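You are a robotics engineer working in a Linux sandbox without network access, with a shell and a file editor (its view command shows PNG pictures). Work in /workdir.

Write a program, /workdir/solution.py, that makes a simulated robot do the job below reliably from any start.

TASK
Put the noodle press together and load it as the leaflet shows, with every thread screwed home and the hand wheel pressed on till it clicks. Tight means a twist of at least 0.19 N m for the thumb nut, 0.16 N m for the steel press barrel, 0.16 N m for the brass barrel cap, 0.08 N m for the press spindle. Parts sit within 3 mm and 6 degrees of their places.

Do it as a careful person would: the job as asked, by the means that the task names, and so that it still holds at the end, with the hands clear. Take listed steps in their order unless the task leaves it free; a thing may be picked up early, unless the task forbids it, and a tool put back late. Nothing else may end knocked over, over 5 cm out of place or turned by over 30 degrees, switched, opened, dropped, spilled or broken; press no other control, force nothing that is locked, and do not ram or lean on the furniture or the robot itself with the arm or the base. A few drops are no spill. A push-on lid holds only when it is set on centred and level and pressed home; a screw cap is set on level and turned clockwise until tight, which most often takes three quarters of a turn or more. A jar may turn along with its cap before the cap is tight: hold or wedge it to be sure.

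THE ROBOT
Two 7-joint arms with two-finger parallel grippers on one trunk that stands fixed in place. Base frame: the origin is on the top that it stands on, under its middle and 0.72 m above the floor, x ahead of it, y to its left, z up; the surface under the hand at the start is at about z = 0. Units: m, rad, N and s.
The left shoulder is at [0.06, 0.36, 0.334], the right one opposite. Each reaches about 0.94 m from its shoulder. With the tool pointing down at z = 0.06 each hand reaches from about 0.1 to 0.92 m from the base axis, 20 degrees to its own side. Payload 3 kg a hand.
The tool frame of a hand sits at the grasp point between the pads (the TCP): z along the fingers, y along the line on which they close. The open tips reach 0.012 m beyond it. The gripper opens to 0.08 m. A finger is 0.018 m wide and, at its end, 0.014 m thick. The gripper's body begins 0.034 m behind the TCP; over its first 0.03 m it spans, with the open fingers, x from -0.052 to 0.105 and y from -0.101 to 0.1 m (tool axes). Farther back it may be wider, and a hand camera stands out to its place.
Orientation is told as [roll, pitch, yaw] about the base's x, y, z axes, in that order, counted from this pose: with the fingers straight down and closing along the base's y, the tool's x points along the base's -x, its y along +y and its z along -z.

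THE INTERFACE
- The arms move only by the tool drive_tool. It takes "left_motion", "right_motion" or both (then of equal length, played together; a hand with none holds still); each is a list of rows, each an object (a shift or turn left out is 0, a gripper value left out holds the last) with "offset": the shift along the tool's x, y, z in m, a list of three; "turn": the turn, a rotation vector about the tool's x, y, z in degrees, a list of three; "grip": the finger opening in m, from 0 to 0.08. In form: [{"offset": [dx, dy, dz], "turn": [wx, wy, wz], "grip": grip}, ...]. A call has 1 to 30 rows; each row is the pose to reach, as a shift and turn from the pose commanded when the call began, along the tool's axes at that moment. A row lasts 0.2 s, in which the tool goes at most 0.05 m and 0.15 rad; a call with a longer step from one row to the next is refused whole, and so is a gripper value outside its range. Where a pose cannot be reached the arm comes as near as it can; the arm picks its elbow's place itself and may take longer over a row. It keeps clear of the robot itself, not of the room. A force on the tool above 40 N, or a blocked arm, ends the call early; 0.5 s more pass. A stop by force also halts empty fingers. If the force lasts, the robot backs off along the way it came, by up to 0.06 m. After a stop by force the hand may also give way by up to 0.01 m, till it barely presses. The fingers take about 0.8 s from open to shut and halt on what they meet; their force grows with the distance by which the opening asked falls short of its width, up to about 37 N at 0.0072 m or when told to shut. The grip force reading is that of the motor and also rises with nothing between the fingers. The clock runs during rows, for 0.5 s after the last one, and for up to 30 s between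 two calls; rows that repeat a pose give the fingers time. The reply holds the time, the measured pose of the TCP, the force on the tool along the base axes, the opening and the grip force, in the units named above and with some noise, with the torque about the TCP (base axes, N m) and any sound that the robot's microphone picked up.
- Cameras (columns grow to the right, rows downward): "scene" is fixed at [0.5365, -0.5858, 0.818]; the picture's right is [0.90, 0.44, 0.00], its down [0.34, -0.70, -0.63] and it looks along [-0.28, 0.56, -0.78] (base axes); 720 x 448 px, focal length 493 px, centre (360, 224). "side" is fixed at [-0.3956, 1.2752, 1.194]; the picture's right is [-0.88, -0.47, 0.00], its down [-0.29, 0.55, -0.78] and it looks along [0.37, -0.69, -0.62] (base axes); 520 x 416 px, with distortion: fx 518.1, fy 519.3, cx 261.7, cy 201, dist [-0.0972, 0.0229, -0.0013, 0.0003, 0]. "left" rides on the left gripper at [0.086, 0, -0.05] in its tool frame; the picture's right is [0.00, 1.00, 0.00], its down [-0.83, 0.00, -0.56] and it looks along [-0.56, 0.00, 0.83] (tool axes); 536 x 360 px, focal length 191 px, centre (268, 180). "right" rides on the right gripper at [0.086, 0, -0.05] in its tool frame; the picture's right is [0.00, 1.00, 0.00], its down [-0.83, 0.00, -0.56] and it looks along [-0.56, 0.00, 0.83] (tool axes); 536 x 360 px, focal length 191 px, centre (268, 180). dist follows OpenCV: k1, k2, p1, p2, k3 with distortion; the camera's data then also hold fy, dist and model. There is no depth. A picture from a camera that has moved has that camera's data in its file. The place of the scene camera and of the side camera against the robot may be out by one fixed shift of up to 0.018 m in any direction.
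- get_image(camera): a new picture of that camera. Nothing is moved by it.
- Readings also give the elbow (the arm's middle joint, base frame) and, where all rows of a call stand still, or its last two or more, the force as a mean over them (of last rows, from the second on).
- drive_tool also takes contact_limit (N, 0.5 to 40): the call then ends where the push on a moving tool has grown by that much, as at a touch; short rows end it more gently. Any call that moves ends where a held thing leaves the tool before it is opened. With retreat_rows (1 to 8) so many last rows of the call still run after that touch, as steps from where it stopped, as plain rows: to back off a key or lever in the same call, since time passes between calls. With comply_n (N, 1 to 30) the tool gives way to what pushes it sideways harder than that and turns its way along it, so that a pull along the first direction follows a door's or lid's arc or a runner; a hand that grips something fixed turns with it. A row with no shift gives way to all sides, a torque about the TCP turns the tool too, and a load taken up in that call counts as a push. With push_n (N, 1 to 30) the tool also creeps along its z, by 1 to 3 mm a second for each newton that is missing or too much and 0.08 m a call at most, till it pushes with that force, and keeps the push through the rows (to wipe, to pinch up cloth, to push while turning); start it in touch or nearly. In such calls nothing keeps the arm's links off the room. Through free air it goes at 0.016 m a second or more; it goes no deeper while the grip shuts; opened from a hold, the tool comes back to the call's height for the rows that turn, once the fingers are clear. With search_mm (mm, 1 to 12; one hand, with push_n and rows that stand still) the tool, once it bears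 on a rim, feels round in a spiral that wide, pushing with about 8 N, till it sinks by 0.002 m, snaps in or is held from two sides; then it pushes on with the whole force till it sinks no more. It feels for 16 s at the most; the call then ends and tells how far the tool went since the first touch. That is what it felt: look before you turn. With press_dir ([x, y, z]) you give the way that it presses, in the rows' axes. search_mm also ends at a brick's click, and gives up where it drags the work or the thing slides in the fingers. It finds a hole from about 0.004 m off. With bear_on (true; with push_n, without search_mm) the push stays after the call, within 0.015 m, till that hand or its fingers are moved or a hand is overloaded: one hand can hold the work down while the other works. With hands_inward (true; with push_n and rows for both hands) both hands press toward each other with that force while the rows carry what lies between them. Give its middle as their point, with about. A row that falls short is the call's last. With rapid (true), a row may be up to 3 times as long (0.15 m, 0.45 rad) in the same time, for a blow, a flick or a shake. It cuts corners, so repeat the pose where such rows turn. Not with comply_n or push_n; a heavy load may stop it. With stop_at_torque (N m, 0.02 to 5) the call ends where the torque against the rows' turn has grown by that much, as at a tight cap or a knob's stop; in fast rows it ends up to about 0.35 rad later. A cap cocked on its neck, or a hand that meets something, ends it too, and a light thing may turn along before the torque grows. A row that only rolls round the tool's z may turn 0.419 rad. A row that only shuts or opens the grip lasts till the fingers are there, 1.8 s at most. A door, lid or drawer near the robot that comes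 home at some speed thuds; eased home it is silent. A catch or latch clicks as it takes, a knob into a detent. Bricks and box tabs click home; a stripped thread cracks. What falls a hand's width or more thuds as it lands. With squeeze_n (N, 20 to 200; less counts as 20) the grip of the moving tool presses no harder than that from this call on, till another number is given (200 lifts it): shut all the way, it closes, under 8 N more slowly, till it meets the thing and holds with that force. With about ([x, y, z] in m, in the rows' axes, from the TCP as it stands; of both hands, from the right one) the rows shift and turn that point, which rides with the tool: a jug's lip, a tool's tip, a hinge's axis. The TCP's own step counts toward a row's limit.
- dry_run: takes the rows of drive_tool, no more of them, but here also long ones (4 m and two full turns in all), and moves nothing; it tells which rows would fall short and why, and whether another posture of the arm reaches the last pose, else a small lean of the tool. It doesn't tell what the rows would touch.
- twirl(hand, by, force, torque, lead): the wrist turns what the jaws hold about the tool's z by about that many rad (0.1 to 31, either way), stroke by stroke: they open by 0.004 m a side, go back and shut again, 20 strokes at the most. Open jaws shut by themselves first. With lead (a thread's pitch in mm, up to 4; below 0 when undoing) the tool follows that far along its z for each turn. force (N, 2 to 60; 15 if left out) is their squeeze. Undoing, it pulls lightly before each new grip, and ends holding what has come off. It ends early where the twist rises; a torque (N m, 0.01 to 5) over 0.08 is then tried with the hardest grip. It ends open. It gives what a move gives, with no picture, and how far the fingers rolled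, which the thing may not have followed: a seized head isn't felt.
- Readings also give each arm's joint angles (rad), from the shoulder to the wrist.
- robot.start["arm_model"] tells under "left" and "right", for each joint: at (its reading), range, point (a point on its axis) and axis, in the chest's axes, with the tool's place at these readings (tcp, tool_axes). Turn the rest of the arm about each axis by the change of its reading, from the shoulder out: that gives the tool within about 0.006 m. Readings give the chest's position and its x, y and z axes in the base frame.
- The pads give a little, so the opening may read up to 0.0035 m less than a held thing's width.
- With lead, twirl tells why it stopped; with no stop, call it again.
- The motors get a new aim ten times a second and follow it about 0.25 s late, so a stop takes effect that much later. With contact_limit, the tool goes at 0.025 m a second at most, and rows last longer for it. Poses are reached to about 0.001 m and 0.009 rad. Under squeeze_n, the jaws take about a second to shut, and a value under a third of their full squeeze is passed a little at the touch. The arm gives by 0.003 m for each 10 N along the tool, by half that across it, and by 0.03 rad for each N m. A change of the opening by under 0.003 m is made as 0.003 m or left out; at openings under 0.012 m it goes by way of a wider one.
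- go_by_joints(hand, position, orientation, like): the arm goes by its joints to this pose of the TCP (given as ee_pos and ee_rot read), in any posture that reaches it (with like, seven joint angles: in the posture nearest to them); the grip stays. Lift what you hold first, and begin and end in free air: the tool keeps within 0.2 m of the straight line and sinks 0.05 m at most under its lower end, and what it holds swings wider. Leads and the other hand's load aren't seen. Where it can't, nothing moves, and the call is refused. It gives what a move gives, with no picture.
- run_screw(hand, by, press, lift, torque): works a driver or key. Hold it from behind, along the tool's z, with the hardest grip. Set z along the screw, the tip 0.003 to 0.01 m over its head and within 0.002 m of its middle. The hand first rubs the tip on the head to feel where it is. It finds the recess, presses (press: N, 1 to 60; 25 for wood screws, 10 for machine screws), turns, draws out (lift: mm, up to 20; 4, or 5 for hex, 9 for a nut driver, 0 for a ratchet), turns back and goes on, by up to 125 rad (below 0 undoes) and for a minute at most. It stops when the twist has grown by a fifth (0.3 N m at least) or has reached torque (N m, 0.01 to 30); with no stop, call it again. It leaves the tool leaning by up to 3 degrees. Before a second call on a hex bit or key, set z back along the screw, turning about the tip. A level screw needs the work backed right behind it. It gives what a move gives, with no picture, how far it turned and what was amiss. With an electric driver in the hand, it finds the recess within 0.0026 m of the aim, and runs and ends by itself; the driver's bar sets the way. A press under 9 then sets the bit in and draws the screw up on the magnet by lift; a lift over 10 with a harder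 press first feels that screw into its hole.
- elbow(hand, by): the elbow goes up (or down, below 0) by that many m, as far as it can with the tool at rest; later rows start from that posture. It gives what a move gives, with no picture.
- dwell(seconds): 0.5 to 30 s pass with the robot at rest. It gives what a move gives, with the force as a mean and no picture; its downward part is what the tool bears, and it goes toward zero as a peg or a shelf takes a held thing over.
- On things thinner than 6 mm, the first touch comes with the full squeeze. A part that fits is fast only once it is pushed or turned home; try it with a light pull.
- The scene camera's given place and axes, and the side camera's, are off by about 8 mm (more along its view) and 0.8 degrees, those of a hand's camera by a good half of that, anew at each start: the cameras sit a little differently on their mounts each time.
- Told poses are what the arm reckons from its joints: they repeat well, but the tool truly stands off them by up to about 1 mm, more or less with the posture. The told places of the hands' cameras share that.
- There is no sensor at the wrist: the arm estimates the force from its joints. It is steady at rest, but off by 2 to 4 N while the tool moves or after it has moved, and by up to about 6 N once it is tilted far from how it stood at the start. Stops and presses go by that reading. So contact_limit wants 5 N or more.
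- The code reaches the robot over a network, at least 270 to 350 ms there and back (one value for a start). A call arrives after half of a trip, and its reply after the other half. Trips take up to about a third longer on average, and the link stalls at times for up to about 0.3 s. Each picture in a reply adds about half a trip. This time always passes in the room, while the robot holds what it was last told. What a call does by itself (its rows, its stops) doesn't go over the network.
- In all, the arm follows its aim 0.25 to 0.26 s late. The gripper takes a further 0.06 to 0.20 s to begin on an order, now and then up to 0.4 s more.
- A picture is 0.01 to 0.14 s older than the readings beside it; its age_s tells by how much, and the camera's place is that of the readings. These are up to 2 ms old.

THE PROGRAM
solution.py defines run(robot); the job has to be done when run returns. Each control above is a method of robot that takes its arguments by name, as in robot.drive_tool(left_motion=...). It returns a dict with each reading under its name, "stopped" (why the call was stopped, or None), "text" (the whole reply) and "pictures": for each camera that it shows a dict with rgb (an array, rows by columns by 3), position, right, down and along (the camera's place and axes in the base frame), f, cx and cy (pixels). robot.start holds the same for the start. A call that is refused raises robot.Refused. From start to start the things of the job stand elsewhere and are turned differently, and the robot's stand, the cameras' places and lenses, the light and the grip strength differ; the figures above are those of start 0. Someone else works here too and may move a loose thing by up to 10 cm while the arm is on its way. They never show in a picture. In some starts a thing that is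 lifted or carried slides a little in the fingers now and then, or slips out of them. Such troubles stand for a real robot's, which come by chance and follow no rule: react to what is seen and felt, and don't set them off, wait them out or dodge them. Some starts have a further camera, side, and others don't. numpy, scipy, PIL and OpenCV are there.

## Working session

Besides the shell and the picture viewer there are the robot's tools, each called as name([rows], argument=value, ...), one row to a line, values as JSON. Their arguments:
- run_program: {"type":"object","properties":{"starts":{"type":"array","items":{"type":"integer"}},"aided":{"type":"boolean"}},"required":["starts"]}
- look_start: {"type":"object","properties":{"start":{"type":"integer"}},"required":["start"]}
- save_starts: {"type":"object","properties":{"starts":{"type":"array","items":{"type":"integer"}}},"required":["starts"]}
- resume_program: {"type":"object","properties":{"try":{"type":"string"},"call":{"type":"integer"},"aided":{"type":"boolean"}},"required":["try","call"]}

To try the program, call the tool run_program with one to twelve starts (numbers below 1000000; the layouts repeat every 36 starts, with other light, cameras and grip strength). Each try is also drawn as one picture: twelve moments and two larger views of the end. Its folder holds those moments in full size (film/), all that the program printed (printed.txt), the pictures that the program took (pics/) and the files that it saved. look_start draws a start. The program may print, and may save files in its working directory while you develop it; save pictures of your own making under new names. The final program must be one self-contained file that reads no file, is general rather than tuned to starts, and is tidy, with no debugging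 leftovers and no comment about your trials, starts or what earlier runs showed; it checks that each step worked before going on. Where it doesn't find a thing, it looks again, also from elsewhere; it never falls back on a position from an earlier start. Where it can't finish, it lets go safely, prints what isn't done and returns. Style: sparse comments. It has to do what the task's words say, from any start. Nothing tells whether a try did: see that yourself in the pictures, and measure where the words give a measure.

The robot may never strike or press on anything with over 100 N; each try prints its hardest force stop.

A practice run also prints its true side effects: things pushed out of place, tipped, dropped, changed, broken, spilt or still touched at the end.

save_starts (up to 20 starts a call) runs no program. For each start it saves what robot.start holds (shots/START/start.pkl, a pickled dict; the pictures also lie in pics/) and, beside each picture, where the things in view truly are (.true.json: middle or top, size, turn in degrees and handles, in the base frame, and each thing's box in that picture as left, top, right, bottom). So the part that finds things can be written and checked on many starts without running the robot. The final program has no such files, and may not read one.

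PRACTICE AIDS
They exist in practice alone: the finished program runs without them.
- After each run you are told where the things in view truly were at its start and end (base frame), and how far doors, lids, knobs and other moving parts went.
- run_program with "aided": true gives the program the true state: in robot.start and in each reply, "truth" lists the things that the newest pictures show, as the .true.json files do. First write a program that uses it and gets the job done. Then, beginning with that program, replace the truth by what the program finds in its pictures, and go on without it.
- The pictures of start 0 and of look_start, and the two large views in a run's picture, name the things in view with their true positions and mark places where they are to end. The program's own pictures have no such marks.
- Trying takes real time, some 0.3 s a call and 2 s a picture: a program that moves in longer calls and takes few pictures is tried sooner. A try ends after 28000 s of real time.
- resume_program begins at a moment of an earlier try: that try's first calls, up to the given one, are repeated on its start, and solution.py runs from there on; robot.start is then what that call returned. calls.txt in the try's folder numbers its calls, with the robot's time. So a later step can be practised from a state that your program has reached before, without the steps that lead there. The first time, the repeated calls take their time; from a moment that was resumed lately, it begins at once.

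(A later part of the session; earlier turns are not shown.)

run_program(starts=[36,37,38,39,40,46], aided=true)

```text
start 36: the program ran to its end; ended at 575 s after 318 calls; force stops 0; side effects: none; picture: runs/028_start36/film.png
truly, at the start (base frame, m): press leg middle [0.416, 0.234, 0.048], turned -91.0 degrees; press leg middle [0.415, 0.184, 0.048], turned -91.0 degrees; green catch dish middle [0.257, 0.207, 0.011], turned 97.0 degrees; blue press bridge middle [0.131, 0.044, 0.01], turned 65.0 degrees; pierced brass die middle [0.132, 0.192, 0.004], turned -177.0 degrees; red seal ring middle [0.177, -0.138, 0.004], turned 112.0 degrees; rice dough plug middle [0.09, -0.206, 0.017], turned -176.0 degrees; wooden piston middle [0.411, -0.071, 0.011], turned 120.0 degrees; thumb nut middle [0.378, 0.338, 0.008], turned -34.0 degrees; thumb nut middle [0.353, 0.281, 0.008], turned -72.0 degrees; steel press barrel middle [0.35, -0.34, 0.032], turned -34.0 degrees; brass barrel cap middle [0.285, -0.158, 0.013], turned 107.0 degrees; press spindle middle [0.221, 0.336, 0.011], turned -13.0 degrees; black hand wheel middle [0.41, -0.235, 0.009], turned -149.0 degrees; leaflet middle [0.61, 0.027, 0.121], turned -87.0 degrees; pan support middle [0.357, 0.463, 0.048], turned 0.0 degrees
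truly, at the end (base frame, m): press leg middle [0.416, 0.234, 0.048], turned -91.0 degrees; press leg middle [0.467, 0.207, 0.007], turned -21.0 degrees; green catch dish middle [0.316, 0.05, 0.021], turned -144.0 degrees; blue press bridge middle [0.131, 0.044, 0.01], turned 65.0 degrees; pierced brass die middle [0.132, 0.192, 0.004], turned -177.0 degrees; red seal ring middle [0.177, -0.138, 0.004], turned 112.0 degrees; rice dough plug middle [0.09, -0.206, 0.017], turned -176.0 degrees; wooden piston middle [0.411, -0.071, 0.011], turned 120.0 degrees; thumb nut middle [0.378, 0.338, 0.008], turned -34.0 degrees; thumb nut middle [0.353, 0.281, 0.008], turned -72.0 degrees; steel press barrel middle [0.35, -0.34, 0.032], turned -34.0 degrees; brass barrel cap middle [0.285, -0.158, 0.013], turned 107.0 degrees; press spindle middle [0.221, 0.336, 0.011], turned -13.0 degrees; black hand wheel middle [0.41, -0.235, 0.009], turned -149.0 degrees; pan support middle [0.357, 0.551, 0.048], turned 0.0 degrees; burner frame middle [0.326, 0.72, 0.023], turned -90.0 degrees
195 leg no hand can take it where it lies
222 leg no hand can take it where it lies
248 leg no hand can take it where it lies
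278 leg no hand can take it where it lies
312 leg no hand can take it where it lies
318 dish(0) leg FAILED(5)
318 
t 575 cpu 110 rss 279

start 37: the program ran to its end; ended at 913 s after 497 calls; force stops 0; side effects: sp leg0 is still touched; picture: runs/028_start37/film.png
truly, at the start (base frame, m): press leg middle [0.433, 0.349, 0.048], turned -91.0 degrees; press leg middle [0.432, 0.299, 0.048], turned -91.0 degrees; green catch dish middle [0.211, 0.193, 0.011], turned 40.0 degrees; blue press bridge middle [0.428, 0.078, 0.01], turned -93.0 degrees; pierced brass die middle [0.234, -0.011, 0.004], turned 109.0 degrees; red seal ring middle [0.416, -0.268, 0.004], turned 22.0 degrees; rice dough plug middle [0.231, -0.214, 0.017], turned -44.0 degrees; wooden piston middle [0.17, 0.076, 0.011], turned -146.0 degrees; thumb nut middle [0.285, 0.328, 0.008], turned -116.0 degrees; thumb nut middle [0.368, 0.317, 0.008], turned -101.0 degrees; steel press barrel middle [0.148, -0.114, 0.032], turned 93.0 degrees; brass barrel cap middle [0.234, -0.133, 0.013], turned -11.0 degrees; press spindle middle [0.344, 0.248, 0.011], turned -55.0 degrees; black hand wheel middle [0.39, -0.071, 0.009], turned -171.0 degrees; leaflet middle [0.611, 0.03, 0.121], turned -86.0 degrees; pan support middle [0.357, 0.469, 0.048], turned 0.0 degrees
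truly, at the end (base frame, m): press leg middle [0.34, -0.182, 0.082], turned 59.0 degrees; press leg middle [0.315, 0.032, 0.053], turned 180.0 degrees; green catch dish middle [0.315, 0.099, 0.021], turned 175.0 degrees; blue press bridge middle [0.428, 0.078, 0.01], turned -93.0 degrees; pierced brass die middle [0.234, -0.011, 0.004], turned 109.0 degrees; red seal ring middle [0.416, -0.268, 0.004], turned 22.0 degrees; rice dough plug middle [0.231, -0.214, 0.017], turned -44.0 degrees; wooden piston middle [0.17, 0.076, 0.011], turned -146.0 degrees; thumb nut middle [0.285, 0.328, 0.008], turned -116.0 degrees; thumb nut middle [0.366, 0.336, 0.008], turned -26.0 degrees; steel press barrel middle [0.148, -0.114, 0.032], turned 93.0 degrees; brass barrel cap middle [0.234, -0.133, 0.013], turned -11.0 degrees; press spindle middle [0.353, 0.253, 0.011], turned 17.0 degrees; black hand wheel middle [0.39, -0.071, 0.009], turned -171.0 degrees; leaflet middle [0.459, -0.84, 0.121], turned -90.0 degrees; small dough ball middle [0.22, -0.625, 0.021], turned -20.0 degrees
truly, parts that move: second left window handle turns from 0 (shut) to 90 (open) degrees: 0 at the start, 0 to 0 on the way, 0 at the end
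131 dish it was not where it had been
464 leg the left hand did not get where it was sent
467 leg the left arm was held up on its way
474 leg the left hand did not get where it was sent
477 leg the left arm was held up on its way
484 leg the left hand did not get where it was sent
487 the left arm was held up on its way
494 the left hand did not get where it was sent
497 the left arm was held up on its way
497 dish(1) leg(0) leg FAILED(5)
497 
t 913 cpu 145 rss 278

start 38: the program ran to its end; ended at 4639 s after 2381 calls; force stops 0; side effects: sp nut0 was dropped, not set down; sp wheel was dropped, not set down; sp spindle was dropped, not set down; picture: runs/028_start38/film.png
truly, at the start (base frame, m): press leg middle [0.335, 0.101, 0.048], turned -92.0 degrees; press leg middle [0.333, 0.051, 0.048], turned -92.0 degrees; green catch dish middle [0.158, -0.228, 0.011], turned 89.0 degrees; blue press bridge middle [0.436, -0.194, 0.01], turned -82.0 degrees; pierced brass die middle [0.41, -0.583, 0.004], turned -10.0 degrees; red seal ring middle [0.312, -0.484, 0.004], turned -20.0 degrees; rice dough plug middle [0.465, -0.346, 0.017], turned -123.0 degrees; wooden piston middle [0.407, -0.406, 0.011], turned 4.0 degrees; thumb nut middle [0.259, -0.318, 0.008], turned 88.0 degrees; thumb nut middle [0.219, -0.054, 0.008], turned -172.0 degrees; steel press barrel middle [0.165, -0.443, 0.032], turned 19.0 degrees; brass barrel cap middle [0.168, -0.559, 0.013], turned 110.0 degrees; press spindle middle [0.288, -0.071, 0.011], turned 75.0 degrees; black hand wheel middle [0.491, -0.462, 0.009], turned 43.0 degrees; leaflet middle [0.622, -0.177, 0.121], turned -89.0 degrees; pan support middle [0.357, 0.169, 0.048], turned 0.0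 degrees
truly, at the end (base frame, m): press leg middle [0.315, -0.268, 0.053], turned -90.0 degrees; press leg middle [0.315, -0.132, 0.053], turned 0.0 degrees; green catch dish middle [0.315, -0.2, 0.021], turned -51.0 degrees; blue press bridge middle [0.314, -0.2, 0.084], turned -90.0 degrees; pierced brass die middle [0.41, -0.583, 0.004], turned -10.0 degrees; red seal ring middle [0.312, -0.484, 0.004], turned -20.0 degrees; rice dough plug middle [0.465, -0.346, 0.017], turned -123.0 degrees; wooden piston middle [0.416, -0.433, 0.011], turned -19.0 degrees; thumb nut middle [0.28, -0.296, 0.013], turned 12.0 degrees; thumb nut middle [0.4, -0.059, 0.008], turned -178.0 degrees; steel press barrel middle [0.165, -0.443, 0.032], turned 19.0 degrees; brass barrel cap middle [0.161, -0.303, 0.013], turned 9.0 degrees; press spindle middle [0.299, -0.179, 0.032], turned -142.0 degrees; black hand wheel middle [0.439, 0.083, 0.009], turned 146.0 degrees; small dough ball middle [0.22, -0.845, 0.021], turned -70.0 degrees; burner frame middle [0.326, 0.47, 0.023], turned -90.0 degrees
410 leg the left hand did not get where it was sent
413 leg the left arm was held up on its way
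420 leg the left hand did not get where it was sent
423 leg the left arm was held up on its way
734 nut it is nowhere to be seen
764 nut no hand can take it where it lies
823 nut the left arm found no way
839 nut the left arm found no way
855 nut the left arm found no way
894 cap no hand can take it where it lies
910 cap no hand can take it where it lies
926 cap no hand can take it where it lies
942 cap no hand can take it where it lies
957 cap no hand can take it where it lies
965 spindle it was not where it had been
1047 spindle no hand can take it where it lies
1094 spindle no hand can take it where it lies
1138 spindle no hand can take it where it lies
1207 spindle it was not where it had been
1290 die no hand can take it where it lies
1369 die no hand can take it where it lies
1396 die no hand can take it where it lies
1423 die no hand can take it where it lies
1450 die no hand can take it where it lies
1450 ring no hand can take it where it lies
1478 ring no hand can take it where it lies
1506 ring no hand can take it where it lies
1534 ring no hand can take it where it lies
1562 ring no hand can take it where it lies
1562 barrel no hand can take it where it lies
1583 barrel no hand can take it where it lies
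1604 barrel no hand can take it where it lies
1625 barrel no hand can take it where it lies
1646 barrel no hand can take it where it lies
1646 piston no hand can take it where it lies
1673 piston no hand can take it where it lies
1703 piston no hand can take it where it lies
1727 piston no hand can take it where it lies
1754 piston no hand can take it where it lies
1903 wheel it is nowhere to be seen
2011 wheel it is nowhere to be seen
2121 wheel it is nowhere to be seen
2274 dough no hand can take it where it lies
2301 dough no hand can take it where it lies
2328 dough no hand can take it where it lies
2352 dough no hand can take it where it lies
2379 dough no hand can take it where it lies
2381 dish(0) leg(0) leg(4) bridge(0) nut FAILED(5) cap FAILED(5) spindle FAILED(5)
2381 nut(0) die FAILED(5) ring FAILED(5) barrel FAILED(5) piston FAILED(5) wheel(3) dough FAILED(5)
t 4639 cpu 1527 rss 399

start 39: the program ran to its end; ended at 510 s after 306 calls; force stops 5, the hardest at 98 N; side effects: none; picture: runs/028_start39/film.png
truly, at the start (base frame, m): press leg middle [0.434, 0.307, 0.048], turned -106.0 degrees; press leg middle [0.42, 0.259, 0.048], turned -106.0 degrees; green catch dish middle [0.121, 0.03, 0.011], turned -94.0 degrees; blue press bridge middle [0.43, 0.048, 0.01], turned -79.0 degrees; pierced brass die middle [0.361, -0.116, 0.004], turned -52.0 degrees; red seal ring middle [0.111, -0.075, 0.004], turned -162.0 degrees; rice dough plug middle [0.283, -0.115, 0.017], turned 54.0 degrees; wooden piston middle [0.178, 0.136, 0.011], turned 147.0 degrees; thumb nut middle [0.114, 0.23, 0.008], turned -38.0 degrees; thumb nut middle [0.239, 0.114, 0.008], turned -141.0 degrees; steel press barrel middle [0.352, -0.253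, 0.032], turned -32.0 degrees; brass barrel cap middle [0.12, -0.217, 0.013], turned -112.0 degrees; press spindle middle [0.186, 0.239, 0.011], turned 115.0 degrees; black hand wheel middle [0.443, -0.174, 0.009], turned 70.0 degrees; leaflet middle [0.614, 0.006, 0.121], turned -88.0 degrees; pan support middle [0.357, 0.463, 0.048], turned 0.0 degrees
truly, at the end (base frame, m): press leg middle [0.466, 0.246, 0.007], turned 83.0 degrees; press leg middle [0.418, 0.26, 0.048], turned -104.0 degrees; green catch dish middle [0.316, 0.05, 0.021], turned -72.0 degrees; blue press bridge middle [0.43, 0.048, 0.01], turned -79.0 degrees; pierced brass die middle [0.361, -0.116, 0.004], turned -52.0 degrees; red seal ring middle [0.111, -0.075, 0.004], turned -162.0 degrees; rice dough plug middle [0.283, -0.115, 0.017], turned 54.0 degrees; wooden piston middle [0.178, 0.136, 0.011], turned 147.0 degrees; thumb nut middle [0.114, 0.23, 0.008], turned -38.0 degrees; thumb nut middle [0.239, 0.114, 0.008], turned -141.0 degrees; steel press barrel middle [0.352, -0.253, 0.032], turned -32.0 degrees; brass barrel cap middle [0.12, -0.217, 0.013], turned -112.0 degrees; press spindle middle [0.186, 0.239, 0.011], turned 115.0 degrees; black hand wheel middle [0.443, -0.174, 0.009], turned 70.0 degrees; pan support middle [0.357, 0.551, 0.048], turned 0.0 degrees; burner frame middle [0.326, 0.72, 0.023], turned -90.0 degrees
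129 dish it was not where it had been
282 leg the left arm was held up on its way
287 leg the left arm was held up on its way
292 leg the left arm was held up on its way
297 leg the left arm was held up on its way
302 leg the left arm was held up on its way
306 dish(1) leg FAILED(5)
306 
t 510 cpu 79 rss 274

start 40: the program ran to its end; ended at 690 s after 381 calls; force stops 0; side effects: none; picture: runs/028_start40/film.png
truly, at the start (base frame, m): press leg middle [0.421, 0.267, 0.048], turned -88.0 degrees; press leg middle [0.423, 0.217, 0.048], turned -88.0 degrees; green catch dish middle [0.161, 0.087, 0.011], turned -47.0 degrees; blue press bridge middle [0.426, 0.024, 0.01], turned 102.0 degrees; pierced brass die middle [0.084, -0.178, 0.004], turned -162.0 degrees; red seal ring middle [0.424, -0.397, 0.004], turned 25.0 degrees; rice dough plug middle [0.168, -0.075, 0.017], turned 168.0 degrees; wooden piston middle [0.316, -0.294, 0.011], turned -83.0 degrees; thumb nut middle [0.287, 0.207, 0.008], turned -164.0 degrees; thumb nut middle [0.29, 0.299, 0.008], turned -58.0 degrees; steel press barrel middle [0.368, -0.197, 0.032], turned 152.0 degrees; brass barrel cap middle [0.178, -0.184, 0.013], turned 101.0 degrees; press spindle middle [0.327, 0.136, 0.011], turned 164.0 degrees; black hand wheel middle [0.32, -0.36, 0.009], turned -171.0 degrees; pan support middle [0.357, 0.457, 0.048], turned 0.0 degrees; pan support middle [0.357, 0.413, 0.048], turned 0.0 degrees
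truly, at the end (base frame, m): press leg middle [0.315, -0.068, 0.053], turned -90.0 degrees; press leg middle [0.318, 0.2, 0.007], turned 119.0 degrees; green catch dish middle [0.316, 0.0, 0.021], turned -31.0 degrees; blue press bridge middle [0.426, 0.024, 0.01], turned 102.0 degrees; pierced brass die middle [0.084, -0.178, 0.004], turned -162.0 degrees; red seal ring middle [0.424, -0.397, 0.004], turned 25.0 degrees; rice dough plug middle [0.168, -0.075, 0.017], turned 168.0 degrees; wooden piston middle [0.316, -0.294, 0.011], turned -83.0 degrees; thumb nut middle [0.286, 0.207, 0.008], turned -165.0 degrees; thumb nut middle [0.29, 0.299, 0.008], turned -58.0 degrees; steel press barrel middle [0.368, -0.197, 0.032], turned 152.0 degrees; brass barrel cap middle [0.178, -0.184, 0.013], turned 101.0 degrees; press spindle middle [0.312, 0.112, 0.011], turned -115.0 degrees; black hand wheel middle [0.32, -0.36, 0.009], turned -171.0 degrees; burner frame middle [0.326, 0.67, 0.023], turned -90.0 degrees; small dough ball middle [0.22, -0.725, 0.021], turned -20.0 degrees
truly, parts that move: second left window handle turns from 0 (shut) to 90 (open) degrees: 0 at the start, 0 to 0 on the way, 0 at the end
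268 leg no hand can take it where it lies
295 leg no hand can take it where it lies
322 leg no hand can take it where it lies
349 leg no hand can take it where it lies
375 leg no hand can take it where it lies
381 dish(0) leg(0) leg FAILED(5)
381 
t 690 cpu 145 rss 277

start 46: the program ran to its end; ended at 5170 s after 2561 calls; force stops 0; side effects: sp die was dropped, not set down; sp lid was dropped, not set down; sp nut1 was dropped, not set down; picture: runs/028_start46/film.png
truly, at the start (base frame, m): press leg middle [0.434, 0.252, 0.048], turned -97.0 degrees; press leg middle [0.428, 0.202, 0.048], turned -97.0 degrees; green catch dish middle [0.29, 0.182, 0.011], turned -171.0 degrees; blue press bridge middle [0.435, 0.0, 0.01], turned -90.0 degrees; pierced brass die middle [0.372, -0.381, 0.004], turned 8.0 degrees; red seal ring middle [0.162, -0.193, 0.004], turned 16.0 degrees; rice dough plug middle [0.416, -0.288, 0.017], turned -38.0 degrees; wooden piston middle [0.172, 0.107, 0.011], turned -20.0 degrees; thumb nut middle [0.245, 0.078, 0.008], turned -66.0 degrees; thumb nut middle [0.2, 0.209, 0.008], turned 15.0 degrees; steel press barrel middle [0.25, -0.225, 0.032], turned -10.0 degrees; brass barrel cap middle [0.178, -0.065, 0.013], turned -72.0 degrees; press spindle middle [0.442, 0.124, 0.011], turned 38.0 degrees; black hand wheel middle [0.335, -0.184, 0.009], turned -25.0 degrees; leaflet middle [0.62, 0.021, 0.121], turned -89.0 degrees; pan support middle [0.357, 0.369, 0.048], turned 0.0 degrees
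truly, at the end (base frame, m): 
277 leg it is not in the fingers
345 leg it is not in the fingers
399 leg no hand can take it where it lies
579 nut it is not in the fingers
621 nut it is not in the fingers
757 spindle no hand can take it where it lies
872 nut the fingers met something on their way down
1634 piston no hand can take it where it lies
1777 piston no hand can take it where it lies
1802 piston no hand can take it where it lies
1936 piston no hand can take it where it lies
1964 piston no hand can take it where it lies
2063 wheel it is not in the fingers
2194 barrel no hand can take it where it lies
2225 barrel no hand can take it where it lies
2256 barrel no hand can take it where it lies
2288 barrel no hand can take it where it lies
2319 barrel no hand can take it where it lies
2452 dough no hand can take it where it lies
2477 dough no hand can take it where it lies
2505 dough no hand can take it where it lies
2532 dough no hand can take it where it lies
2559 dough no hand can take it where it lies
2561 dish(0) leg(0) leg(3) bridge(0) nut(2) spindle(1) nut(1)
2561 cap FAILED(0) die(0) piston FAILED(5) wheel(1) barrel FAILED(5) ring(0) dough FAILED(5)
t 5170 cpu 1387 rss 301
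```

```bash
cd /workdir && ls && cat tmp/q5.txt | tail -50 && cat dev/x11.py
```

```text
__pycache__
dev
dev_old_022
dev_old_025
dev_old_027
mk.sh
pics
runs
shots
solution.py
start0
tmp
38 2 OK cpu 54 sim 1369 calls 523 pics 145 l l r l l l r r r relay barrel 0 l r r r relay cap 0 l l relay spindle 80 r r
39 3 OK cpu 50 sim 1336 calls 513 pics 146 l l l l r l relay nut 0 l l l l l r l relay cap 0 l l relay spindle 80 l l
40 4 OK cpu 16 sim 1250 calls 464 pics 132 l l r r r r l relay die 0 r r r l l l l l
41 5 BAD cpu 3 sim 130 calls 63 pics 18 l [leg: no hand can take it where it lies] [leg: no hand can take it where it lies] FAILED leg
42 6 OK cpu 58 sim 1378 calls 537 pics 149 l relay spindle 80 l r r r r r relay nut 0 r l l relay ring 0 l l l r l l l relay wheel 0 r
43 7 OK cpu 24 sim 1292 calls 485 pics 140 l l l r relay bridge 0 r r r r l relay ring 0 l l l r r r r
44 8 OK cpu 44 sim 1295 calls 486 pics 139 l l l r r r relay nut 0 r l l r l l l l relay spindle 80 l l
45 9 OK cpu 19 sim 1278 calls 475 pics 134 r r r r r r r r l l relay dough 0 l r l l r
46 10 OK cpu 49 sim 1325 calls 500 pics 141 l l l l l r relay nut 0 r r l l l r l l relay spindle 80 r r
47 11 OK cpu 18 sim 1268 calls 468 pics 131 r r r r r r relay nut 0 r l l l l l r l r
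48 12 OK cpu 32 sim 1352 calls 527 pics 149 l l l l l relay nut 0 l l relay nut 0 l r r r relay barrel 0 r r relay dough 0 r l l l r
49 13 OK cpu 20 sim 1290 calls 495 pics 138 l l r r r r relay nut 0 r r r l l r r r r relay wheel 0 r
50 14 OK cpu 37 sim 1274 calls 495 pics 145 l relay spindle 80 l l l l l relay nut 0 l l l l relay ring 0 l l l l l r r
51 15 OK cpu 29 sim 1344 calls 513 pics 146 l r r r l l relay nut 0 l l relay die 0 l l r relay barrel 0 r l r l l l
52 16 OK cpu 70 sim 1546 calls 615 pics 166 l l l l l l r relay die 0 l r relay ring 0 l r relay barrel 0 l r relay dough 0 l l r relay cap 0 l l relay spindle 80 r r
53 17 OK cpu 59 sim 1292 calls 489 pics 138 r r l l r r r l relay ring 0 l l l l r r relay spindle 80 r r
54 18 OK cpu 16 sim 1217 calls 455 pics 134 l r r r r l l relay die 0 l l l l l l l r
55 19 OK cpu 53 sim 1293 calls 489 pics 137 l l l l l r l l l l l relay piston 0 r l l relay spindle 80 r r
56 20 OK cpu 66 sim 1363 calls 518 pics 146 l l l l r l l relay die 0 l r r r l l l relay spindle 80 r r relay wheel 0 r
57 21 OK cpu 45 sim 1252 calls 468 pics 135 l l r r r r r r l l r l l relay spindle 80 l l
58 22 OK cpu 66 sim 1383 calls 524 pics 140 l l r r r relay nut 0 r l relay nut 0 r l l l l r l r relay spindle 80 l l
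59 23 OK cpu 49 sim 1311 calls 494 pics 140 l r r r r relay nut 0 r l r r r r r l r relay spindle 80 l l
60 24 OK cpu 50 sim 1395 calls 542 pics 147 l r r r r r relay nut 0 r l relay die 0 l l l l r l relay cap 0 r r relay spindle 80 l l
61 25 OK cpu 37 sim 1411 calls 535 pics 150 l l r r l l r r relay ring 0 r r l l relay piston 0 l r relay cap 0 r r l relay wheel 0 r
62 26 OK cpu 15 sim 1233 calls 449 pics 128 l l r r r r r r l l l l r l
63 27 OK cpu 44 sim 1296 calls 488 pics 137 r r r r r r l l l l relay dough 0 l l l r relay spindle 80 r r
64 28 OK cpu 49 sim 1287 calls 487 pics 139 r r r r r r relay nut 0 r l l l l l l l relay spindle 80 l r
65 29 OK cpu 64 sim 1406 calls 545 pics 151 r l l l l l relay nut 0 l l l l r relay dough 0 r l r l relay spindle 80 r l relay wheel 0 l
66 30 OK cpu 50 sim 1289 calls 495 pics 142 l l l l r r l l l l l l relay cap 0 l l relay spindle 80 l l relay wheel 0 l
67 31 OK cpu 41 sim 1575 calls 631 pics 169 r l l l l relay nut 0 l l l relay die 0 l r relay ring 0 l r relay barrel 0 l r relay dough 0 l r relay piston 0 l r relay cap 0 l l r
68 32 OK cpu 24 sim 1307 calls 493 pics 139 l l r r r relay nut 0 l l l l l l r r relay cap 0 r r r
69 33 OK cpu 29 sim 1341 calls 511 pics 146 l l r r r r relay nut 0 r l l relay ring 0 l l l relay dough 0 l l r l r
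70 34 OK cpu 52 sim 1332 calls 507 pics 142 l l l l r r l l relay ring 0 l r relay barrel 0 r l l l r relay spindle 80 l r
71 35 OK cpu 66 sim 1351 calls 522 pics 144 l r r r r relay nut 0 r r relay nut 0 r r l l l r r l relay spindle 80 r r


# ---- stress test: parts are let fall on purpose, then fetched again
def _stress(robot):
    job = Job(robot); job.prepare()
    rng = np.random.default_rng(int(abs(job.named('base').p[0]) * 1e7) % 9973)
    res = []

    def drop(arm):
        part = arm.held; base = job.named('base')
        for _ in range(30):
            f = rng.uniform(0.15, 0.8)
            xy = (arm.p * (1 - f) + base.p * f)[:2] + rng.normal(0, 0.02, 2)
            if np.linalg.norm(xy - base.p[:2]) < 0.06: continue
            z = rng.uniform(0.11, 0.17)
            tilt = rng.uniform(-0.5, 0.7)
            opts = [[(np.r_[xy, z], turn(2, y) @ arm.R @ turn(1, tilt))] for y in (0, 0.5, -0.5, 1, -1)]
            ranked = [x for x in job.rank(arm, opts, job.blocks(), 0.08) if x[0] < 4]
            if ranked and job.go(arm, ranked, None, False):
                break
        part.p = (arm.p + arm.R @ arm.hold[0]) * [1, 1, 0]; part.sure = False
        arm.carry(None); arm.grip(0.08); arm.line(rest=5); job.picture(arm)
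        _log('DROPPED', _desc(part))

    order = list(STEPS[:4]) + [STEPS[4:][i] for i in rng.permutation(10)]
    for k, (name, side) in enumerate(order):
        job.side, job.shunned = side, []
        for arm in job.arms: arm.failures = 0
        loose = [x for x in job.things if x.name == name and x not in job.done]
        if not loose: continue
        part, dropped, ok, setbacks = loose[0], name in ('dish', 'bridge') and rng.random() < 0.6, False, 0
        _log('=== STRESS', name, 'cpu %.0f' % _tm.process_time())
        if k >= 4:
            for s, n in (('barrel', 'bridge'), ('cap', 'barrel')):
                pass
        for _ in range(25):
            try:
                if job.active.held:
                    if not dropped:
                        dropped = True; drop(job.active)
                    elif job.goal is not None and raised(job.goal):
                        ok = True
                        if k >= 4:
                            job.goal = None; job.deliver(job.active)
                        break
                    else:
                        job.deliver(job.active)
                elif ok: break
                elif not part.sure: job.hunt(part)
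                else: job.take(part)
            except Setback as e:
                print(name, e); setbacks += 1; job.shunned += [job.aim] * bool(job.aim)
                if setbacks > 4: break
        res.append(name + ('' if ok else ' FAILED') + '(%d)' % setbacks)
        _log('=== RESULT', res[-1])
        if k < 4:
            if not ok or not _finish(job, part, name, side): break
        else:
            job.done.append(part)
            if part not in job.things and name in ('barrel', 'cap'): job.things.append(part)
            if job.active.held:
                job.active.carry(None); job.active.grip(0.08)
    job.finish(); print(' '.join(res[:7])); print(' '.join(res[7:]))


def _finish(job, part, name, side):
    try:
        job.deliver(job.active)
    except Setback as e:
        print(name, e)
    return job.build(name, side)


def _seat(job, part, height):
    b = job.named('base'); z = {'base': 0, 'bridge': 0.074, 'barrel': 0.086, 'cap': 0.14}[PARTS[part.name].support]
    return Thing(part.name, b.at([job.side * SPAN, 0, z + height]), turn(2, b.yaw))


Job.seat = _seat
_run = _stress
```

```bash
cd /workdir && cat dev/kin.py dev/motion.py
```

```text
from collections import namedtuple
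from contextlib import suppress
from copy import copy
from functools import cached_property
from itertools import combinations, islice, product

import cv2
import numpy as np
from scipy.spatial.transform import Rotation

UP = np.array([0.0, 0.0, 1.0])
DOWN = np.diag([-1.0, 1.0, -1.0])
MIRROR = np.diag([1.0, -1.0, 1.0])
UPPER, FORE, CRANK, WRIST, HAND = 0.316, 0.384, 0.0825, 0.088, 0.207
PLAY = 0.011
POLE = np.linspace([-0.015, 0.0, 0.06], [-0.17, 0.0, 0.86], 20)
FOOT = np.array([[0, 0, -0.29, 0.078], [0, 0, -0.21, 0.066], [0, 0, -0.14, 0.06], [0, 0, -0.07, 0.06],
                 *([x, y, -0.315, 0.055] for x in (-0.04, -0.1) for y in (-0.042, 0.042))])
PARKED = np.array([-0.85, -0.25, 0, 2.45, 0, 0.94, -0.8])
RESTS = np.array([[-0.25, 0, 2.36, 0, 1.03], [-0.25, 0, 2.0, 0, 1.39]])


def turn(axis, angle):
    """Rotation matrices about x (0), y (1) or z (2) for an array of angles."""
    angle = np.asarray(angle, float)
    out = np.zeros(angle.shape + (3, 3))
    i, j = (axis + 1) % 3, (axis + 2) % 3
    out[..., axis, axis] = 1
    out[..., i, i] = out[..., j, j] = np.cos(angle)
    out[..., j, i] = np.sin(angle)
    out[..., i, j] = -np.sin(angle)
    return out


class Chain:
    def __init__(self, side, start):
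        model = start['arm_model'][side]
        self.flip = MIRROR if side == 'left' else np.eye(3)
        self.shoulder = np.array(start['chest position']) + model['point'][0]
        self.low, self.high = np.array(model['range']).T

    def frames(self, q):
        q = np.atleast_2d(q)
        upper = turn(2, q[:, 0]) @ turn(1, q[:, 1]) @ turn(2, q[:, 2])
        elbow = upper @ [CRANK, 0, UPPER]
        fore = upper @ turn(1, q[:, 3])
        wrist = elbow + fore @ [-CRANK, 0, FORE]
        roll = fore @ turn(2, q[:, 4])
        head = roll @ turn(1, q[:, 5])
        tool = head @ turn(2, q[:, 6])
        tcp = wrist + head @ [-WRIST, 0, HAND]
        return upper, elbow, fore, wrist, roll, head, tool, tcp

    def postures(self, p, R, q7, flipped):
        """The upper arm's axes and the last four joints that give a pose, for those values of the last that can."""
        head = R @ turn(2, -q7)
        wrist = p - head @ [-WRIST, 0, HAND]
        a, b = np.hypot(UPPER, CRANK), np.hypot(FORE, CRANK)
        bend = ((wrist ** 2).sum(1) - a * a - b * b) / (2 * a * b)
        q4 = np.arctan2(CRANK, UPPER) + np.arctan2(CRANK, FORE) + np.arccos(np.clip(bend, -1, 1))
        v = turn(1, -q4) @ [CRANK, 0, UPPER] + [-CRANK, 0, FORE]
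        seen = np.einsum('nji,nj->ni', head, wrist)
        sine = -seen[:, 1] / v[:, 0]
        ok = (abs(bend) < 1) & (abs(sine) < 1)
        head, q4, q7, v, seen, sine = (x[ok] for x in (head, q4, q7, v, seen, sine))
        q5 = wrap(np.pi - np.arcsin(sine)) if flipped else np.arcsin(sine)
        q6 = wrap(np.arctan2(v[:, 0] * np.cos(q5), v[:, 2]) - np.arctan2(seen[:, 0], seen[:, 2]) - 1.3) + 1.3
        return head @ turn(1, -q6) @ turn(2, -q5) @ turn(1, -q4), np.stack([q4, q5, q6, q7], 1)

    def solve(self, p, R, flipped=False):
        """Postures within the joint ranges that give a pose, among them those with the elbow's plane upright."""
        p, R = self.flip @ (p - self.shoulder), self.flip @ R @ self.flip
        u, last = self.postures(p, R, np.arange(self.low[6], self.high[6], 0.05), flipped)
        tip, q7 = u[:, 2, 1], last[:, 3]
        i = np.flatnonzero((tip[:-1] * tip[1:] < 0) & (np.diff(q7) < 0.06))
        upright = self.postures(p, R, q7[i] + 0.05 * tip[i] / (tip[i] - tip[i + 1]), flipped)
        u, last = (np.concatenate(x) for x in zip((u, last), upright))
        out = np.concatenate([np.c_[np.arctan2(s * u[:, 1, 2], s * u[:, 0, 2]), s * np.arccos(np.clip(u[:, 2, 2], -1, 1)),
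                                    np.arctan2(s * u[:, 2, 1], -s * u[:, 2, 0]), last] for s in (1, -1)])
        return out[((out > self.low) & (out < self.high)).all(1)]


def wrap(angle):
    return (angle + np.pi) % (2 * np.pi) - np.pi


def down(yaw):
    return turn(2, yaw) @ DOWN


def unit(v):
    return np.asarray(v, float) / np.linalg.norm(v)


def lean(direction, angle):
    """The rotation that tips the vertical toward a level direction."""
    return Rotation.from_rotvec(angle * unit(np.cross(UP, direction))).as_matrix()


def angle_between(A, B):
    return np.arccos(np.clip(((A * B).sum((-1, -2)) - 1) / 2, -1, 1))


def block(*planes):
    """A convex block as ten planes (normal, distance)."""
    return np.resize(np.array(planes, float), (10, 4))


def prism(points, yaw=0.0, *cuts):
    """An upright eight-sided block round some points."""
    a = yaw + np.arange(8) * np.pi / 4
    normals = np.vstack([np.c_[np.cos(a), np.sin(a), 0 * a], UP])
    return block(*np.c_[normals, (np.asarray(points) @ normals.T).max(0)], *cuts)


def clearance(blocks, centres, radii):
    """The least gap between convex blocks and each set of balls, up to 0.06."""
    gap, blocks = np.full(centres.shape[:-2], 0.06), np.reshape(blocks, (-1, 10, 4))
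    low, high = centres.reshape(-1, 3).min(0), centres.reshape(-1, 3).max(0)
    least = (blocks[..., :3] @ (high + low) - abs(blocks[..., :3]) @ (high - low)) / 2 - blocks[..., 3]
    for planes in blocks[least.max(1) < 0.06 + np.max(radii)]:
        distance = (centres @ planes[:, :3].T - planes[:, 3]).max(-1) - radii
        gap = np.minimum(gap, distance.min(-1))
    return gap


def ball_gap(centres, radii, others, other_radii):
    apart = np.linalg.norm(centres[..., :, None, :] - others[..., None, :, :], axis=-1)
    return (apart - radii[:, None] - other_radii).min((-1, -2))


def hand_balls(opening):
    """Balls (x, y, z, radius) that cover the hand, in the tool's axes."""
    balls = [(x, y, -0.048, 0.014) for x in (-0.008, 0.008) for y in np.linspace(-0.088, 0.088, 11)]
    balls += [(0, y, -0.072, 0.032) for y in np.linspace(-0.072, 0.072, 7)]
    balls += [(0, y, -0.125, 0.045) for y in (-0.045, 0, 0.045)] + [(0, 0, -0.17, 0.05)]
    balls += [(0.088, 0, -0.054, 0.024), (0.06, 0, -0.07, 0.016)]
    balls += [(-0.04, y, z, 0.016) for y in (-0.011, 0.011) for z in (-0.056, -0.078)]
    for s in (-1, 1):
        balls += [(x, s * (opening / 2 + y), z, r) for x in (-0.004, 0.004)
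                  for y, z, r in ((0.007, 0.005, 0.007), (0.008, -0.005, 0.008), (0.014, -0.022, 0.012))]
    return np.array(balls)


def hand_gap(p, R, blocks, balls):
    return clearance(blocks, p[..., None, :] + balls[:, :3] @ R.swapaxes(-1, -2), balls[:, 3])


def picture_axes(picture):
    return Rotation.from_matrix(np.stack([picture[k] for k in ('right', 'down', 'along')], 1)).as_matrix()


def mounting(shots):
    """From (picture, p, R): the camera's place and axes on the tool, and the shift and skew of the pose readings."""
    axes, places = np.array([picture_axes(x[0]) for x in shots]), np.array([x[0]['position'] - x[1] for x in shots])
    R, skew = np.array([x[2] for x in shots]), np.eye(3)
    for _ in range(12):
        mount = Rotation.from_matrix((skew @ R).swapaxes(1, 2) @ axes).mean().as_matrix()
        skew = Rotation.from_matrix(axes @ (R @ mount).swapaxes(1, 2)).mean().as_matrix()
    slopes = np.vstack([np.c_[skew @ x, np.eye(3)] for x in R] + [np.diag([0, 0, 0, 0.1, 0.1, 1])[3:]])
    solved = np.linalg.lstsq(slopes, np.r_[places.ravel(), 0, 0, 0], rcond=None)[0]
    return (solved[:3], mount), solved[3:], skew


def straight(p0, R0, p1, R1, speed=0.22):
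    """The poses, one to a row, along a straight line."""
    twist = Rotation.from_matrix(R0.T @ R1).as_rotvec()
    count = int(max(np.linalg.norm(p1 - p0) / (0.2 * speed), np.linalg.norm(twist) / 0.13)) + 1
    return [(p0 + (p1 - p0) * f, R0 @ Rotation.from_rotvec(twist * f).as_matrix()) for f in np.arange(1, count + 1) / count]


class Setback(Exception):
    pass


class Arm(Chain):
    def __init__(self, bot, side):
        super().__init__(side, bot.robot.start)
        self.bot, self.side = bot, side
        self.outward = 1 if side == 'left' else -1
        self.shift, self.skew, self.mount, self.lens = np.zeros(3), np.eye(3), None, Lens()
        self.held, self.hold, self.load = None, None, np.zeros((0, 4))
        self.failures, self.wary = 0, False

    def reading(self, name):
        return np.array(self.bot.last[f'{self.side}_{name}'])

    p = property(lambda self: self.reading('ee_pos') + self.shift)
    R = property(lambda self: self.skew @ Rotation.from_euler('xyz', self.reading('ee_rot')).as_matrix() @ DOWN)
    q = property(lambda self: self.reading('joint angles'))
    force = property(lambda self: self.reading('wrist_force'))
    opening = property(lambda self: float(self.reading('opening')))
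    twin = property(lambda self: next(arm for arm in self.bot.arms if arm is not self))

    def poses(self, Q):
        tool, tcp = self.frames(Q)[6:]
        return tcp @ self.flip + self.shoulder, self.flip @ tool @ self.flip

    def balls(self, Q):
        """Balls that cover the arm: 12 for its foot and upper arm, 5 for its forearm, 4 for its wrist, 6 for its hand."""
        Q = np.atleast_2d(Q)
        upper, elbow, fore, wrist, roll, head, tool, tcp = self.frames(Q)
        across, bend = 0.07 * turn(2, Q[:, 0])[:, :, 1], elbow - CRANK * fore[:, :, 0]
        crown = wrist - WRIST * head[:, :, 0]
        parts = [(0 * elbow + foot[:3], foot[3]) for foot in FOOT]
        parts += [(across, 0.06), (-across, 0.06), (0.11 * upper[:, :, 2], 0.06), (0.22 * upper[:, :, 2], 0.06)]
        parts += [(elbow, 0.1)] + [(bend + (wrist - bend) * f, 0.062) for f in (0.25, 0.45, 0.65, 0.85)]
        parts += [(wrist, 0.058), (wrist - 0.07 * self.outward * roll[:, :, 1], 0.055),
                  (crown - 0.035 * head[:, :, 2], 0.05), (crown + 0.03 * head[:, :, 2], 0.05)]
        parts += [(tcp + tool @ np.array(at), r) for at, r in (
            ((0, -0.07, -0.07), 0.036), ((0, 0, -0.09), 0.045), ((0, 0.07, -0.07), 0.036),
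            ((0.088, 0, -0.054), 0.024), ((0, -0.04, -0.005), 0.018), ((0, 0.04, -0.005), 0.018))]
        centres, radii = zip(*parts)
        return np.stack(centres, 1) @ self.flip + self.shoulder, np.array(radii)

    def gaps(self, Q, blocks, twin_q):
        """The least gap to the robot's own body, and that of the arm's links to the room."""
        centres, radii = self.balls(Q)
        own = ball_gap(centres[:, 17:], radii[17:], centres[:, :12], radii[:12])
        others, other_radii = self.twin.balls(twin_q)
        others, other_radii = np.vstack([others[0], POLE]), np.r_[other_radii + 0.028, np.full(len(POLE), 0.04)]
        own = np.minimum(own, ball_gap(centres[:, 10:], radii[10:], others, other_radii))
        return own, clearance(blocks, centres[:, 13:21], radii[13:21])

    def strain(self, Q, blocks):
        """A cost for each posture: low in the middle of the joints' ranges and away from everything."""
        margin = np.minimum(Q - self.low, self.high - Q)
        own, room = self.gaps(Q, blocks, PARKED)
        cost = 2 * (np.clip(1 - margin / [0.3, 0.3, 0.3, 0.2, 0.3, 0.3, 0.5], 0, 1) ** 2).sum(1)
        cost += abs(Q[:, 2]) + 0.6 * abs(Q[:, 4]) + 0.5 * np.clip(abs(Q[:, 0]) - 1.8, 0, 9) + 3 * np.clip(0.9 - Q[:, 3], 0, 9)
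        cost += 4 * np.clip(1 - own / 0.05, 0, 9) ** 2 + 4 * np.clip(1 - room / 0.04, 0, 9) ** 2
        return np.where((own > 0.005) & (room > 0.005) & (margin.min(1) > 0.02), cost, np.inf)

    def posture(self, poses, blocks):
        """The best posture for the first pose from which the following ones are reached smoothly, and its cost."""
        later = None
        for p, R in reversed(poses):
            Q = self.solve(p, R)
            Q = Q[(abs(Q[:, 2]) < 1.3) & (abs(Q[:, 4]) < 1.45) & (Q[:, 0] + Q[:, 2] > -2.3)]
            cost = self.strain(Q, blocks) if len(Q) else np.zeros(0)
            if later is not None and len(Q):
                step = np.linalg.norm(Q[:, None] - later[0], axis=-1)
                cost = (np.maximum(cost[:, None], later[1]) + np.where(step > 1.2, np.inf, 0.5 * step)).min(1)
            later = Q[cost < np.inf], cost[cost < np.inf]
            if not len(later[0]):
                return None, np.inf
        return later[0][later[1].argmin()], later[1].min()

    def rows(self, poses):
        p0, R0, twist, rows = self.p, self.R, np.zeros(3), []
        for p, R in poses:
            short = Rotation.from_matrix(R0.T @ R).as_rotvec()
            long = short * (1 - 2 * np.pi / max(np.linalg.norm(short), 1e-9))
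            twist = min(short, long, key=lambda way: np.linalg.norm(way - twist))
            rows.append({'offset': list(R0.T @ (p - p0)), 'turn': list(np.degrees(twist))})
        return rows

    def reaches(self, poses):
        picked = [poses[i] for i in np.unique(np.linspace(0, len(poses) - 1, 30).round().astype(int))]
        try:
            return 'every row is in reach' in self.bot.ask('dry_run', **{self.side + '_motion': self.rows(picked)})
        except self.bot.robot.Refused:
            return False

    def play(self, rows, **options):
        stopped = self.bot.call('drive_tool', **{self.side + '_motion': rows}, **options)['stopped']
        if self.held and 'left the tool' in (stopped or ''):
            self.lose()
        return stopped

    def drive(self, poses, grip=None, **options):
        """Plays poses as rows; tells whether the tool got to the last."""
        while poses:
            (p, R), chunk, poses = poses[:20][-1], poses[:20], poses[20:]
            rows = self.rows(chunk + chunk[-1:])
            if grip is not None:
                rows = [dict(row, grip=float(grip)) for row in rows]
            if self.play(rows, **options) or np.linalg.norm(self.p - p) > 0.007 or angle_between(self.R, R) > 0.03 + 0.02 * (not poses):
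                return False
        return True

    def line(self, p=None, R=None, speed=0.22, rest=0, **options):
        poses = straight(self.p, self.R, self.p if p is None else p, self.R if R is None else R, speed)
        return self.drive(poses + poses[-1:] * rest, **options)

    def move(self, *pose, **options):
        if not self.line(*pose, **options):
            raise Setback(f'the {self.side} hand did not get where it was sent')

    def lower(self, p, R):
        """Goes slowly to a pose; tells whether it got there. A touch counts once it is felt twice at one place."""
        for _ in range(4):
            before = self.p
            if self.line(p, R, speed=0.02, contact_limit=9) or np.linalg.norm(self.p - p) < 0.003:
                return True
            if np.linalg.norm(self.p - before) < 0.002:
                break
        return False

    def roll(self, angle):
        count = int(abs(angle) / 0.35) + 1
        return not self.play([{'turn': [0, 0, np.degrees(angle) * min(i + 1, count) / count]} for i in range(count + 1)])

    def untwist(self, p, R):
        """Goes by the joints to a pose high in free air, in a posture like that of rest."""
        angles = Rotation.from_matrix(self.skew.T @ R @ DOWN).as_euler('xyz')
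        self.bot.call('go_by_joints', hand=self.side, position=list(p - self.shift), orientation=list(angles), like=list(PARKED))

    def carry(self, part, *hold):
        """Notes what the hand holds, with its place and axes in the tool's."""
        self.held, self.hold, self.load = part, hold, np.zeros((0, 4))
        if part:
            points = Thing(part.name, *hold).cloud()
            self.load = np.insert(points[::len(points) // 40 + 1], 3, 0.015 if part.name == 'dish' else 0.001, axis=1)

    def bringing(self, goal):
        """The pose of the tool that has the held part at a goal."""
        R = goal.R @ self.hold[1].T
        return goal.p - R @ self.hold[0], R

    def lose(self):
        part = self.held
        part.p, part.sure = (self.p + self.R @ self.hold[0]) * [1, 1, 0], False
        self.carry(None)
        self.grip(self.opening + PLAY)
        raise Setback('it is not in the fingers')

    def grip(self, opening, **options):
        self.play([{'grip': float(np.clip(opening, 0, 0.08))}], **options)

    def swing(self, q0, q1, start):
        """The tool's poses, one to a row, while the joints go evenly from q0 to q1."""
        p, R = self.poses(np.linspace(q0, q1, 200))
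        fade = np.linspace(1, 0, 200)[:, None]
        p = p + (start[0] - p[0]) * fade
        R = Rotation.from_rotvec(Rotation.from_matrix(start[1] @ R[0].T).as_rotvec() * fade).as_matrix() @ R
        way = np.cumsum(np.maximum(np.linalg.norm(np.diff(p, axis=0), axis=1) / 0.04, angle_between(R[1:], R[:-1]) / 0.11))
        picked = np.searchsorted(way, np.linspace(0, way[-1], int(way[-1]) + 2)[1:] - 1e-9) + 1
        return [(p[i], R[i]) for i in picked]

    def sweep_gap(self, q0, q1, blocks):
        """The least gap to the room on an even way between two postures; -1 if that comes near the robot itself."""
        Q = np.linspace(q0, q1, int(abs(q1 - q0).max() / 0.05) + 4)
        own, room = self.gaps(Q, blocks, self.twin.q)
        if own.min() < min(own[0], own[-1], 0.02) - 0.005:
            return -1
        return min(hand_gap(*self.poses(Q), blocks, np.vstack([hand_balls(self.opening), self.load])).min(), room.min())

    def lifted(self, q, p, R):
        """(height, posture) as the tool rises from a pose, as far as it can."""
        out = []
        for height in (0, 0.025, 0.05, 0.08, 0.11, 0.15, 0.2, 0.25):
            Q = np.vstack([self.solve(p + height * UP, R, flipped) for flipped in {False, abs(q[4]) > 1.3}])
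            Q = Q[abs(Q - q)[:, 3:].max(1) < 0.8]
            cost = 0.3 * np.linalg.norm(Q - q, axis=1) + self.strain(Q, []) if len(Q) else np.array([np.inf])
            if cost.min() == np.inf:
                break
            q = Q[cost.argmin()]
            out.append((height, q))
        return out or [(0, q)]

    def routes(self, goal, blocks):
        """Ways to a posture, each as legs of poses: rise, swing (by way of a rest posture if need be), sink."""
        p, R = (x[0] for x in self.poses(goal))
        lifts = self.lifted(self.q, self.p, self.R), self.lifted(goal, p, R)
        tight = min([0.004] + [self.sweep_gap(x[-1][1], x[-1][1], blocks) for x in lifts]) - 0.002
        plans = (None, 0.02), (RESTS[0], 0.012), (RESTS[1], 0.012), (None, 0.005), (RESTS[0], tight), (None, tight)
        for least, (rest, gap) in product((0.08, 0) if self.wary else (0,), plans):
            starts, ends = ([x for x in lift if x[0] >= least] or lift[-1:] for lift in lifts)
            if rest is None:
                pairs = sorted(product(starts, ends), key=lambda pair: pair[0][0] ** 1.3 + pair[1][0] ** 1.3)
                vias, (a, b) = [], next(((a, b) for a, b in pairs if self.sweep_gap(a[1], b[1], blocks) > gap), (None, None))
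            else:
                vias = [np.r_[np.clip(x[0], -1.0, 1.0), rest, x[6]] for x in (starts[-1][1], goal)]
                a = next((a for a in starts if self.sweep_gap(a[1], vias[0], blocks) > gap), None)
                b = next((b for b in ends if self.sweep_gap(vias[1], b[1], blocks) > gap), None)
            if a and b and (not vias or self.sweep_gap(*vias, blocks) > gap):
                (rise, q), (sink, end) = a, b
                legs = [straight(self.p, self.R, self.p + rise * UP, self.R)] if rise else []
                for stop in vias + [end]:
                    legs.append(self.swing(q, stop, legs[-1][-1] if legs else (self.p, self.R)))
                    q = stop
                yield legs + [straight(*legs[-1][-1], p, R)] * bool(sink)

    def travel(self, goal, blocks, then=(), grip=None):
        """Goes to a posture's pose, if the poses that are to follow are in reach as well."""
        for legs in self.routes(goal, blocks):
            if self.reaches(sum(legs, []) + list(then)):
                for leg in legs:
                    way = [(self.p, self.R)] + leg
                    self.wary = not self.drive(leg, grip=grip if leg is legs[-1] else None)
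                    if self.wary:
                        here = np.argmin([np.linalg.norm(p - self.p) + 0.2 * angle_between(R, self.R) for p, R in way])
                        self.failures += 1
                        self.line(*way[max(here - 1, 0)], speed=0.1)
                        raise Setback(f'the {self.side} arm was held up on its way')
                return True
        return False
```

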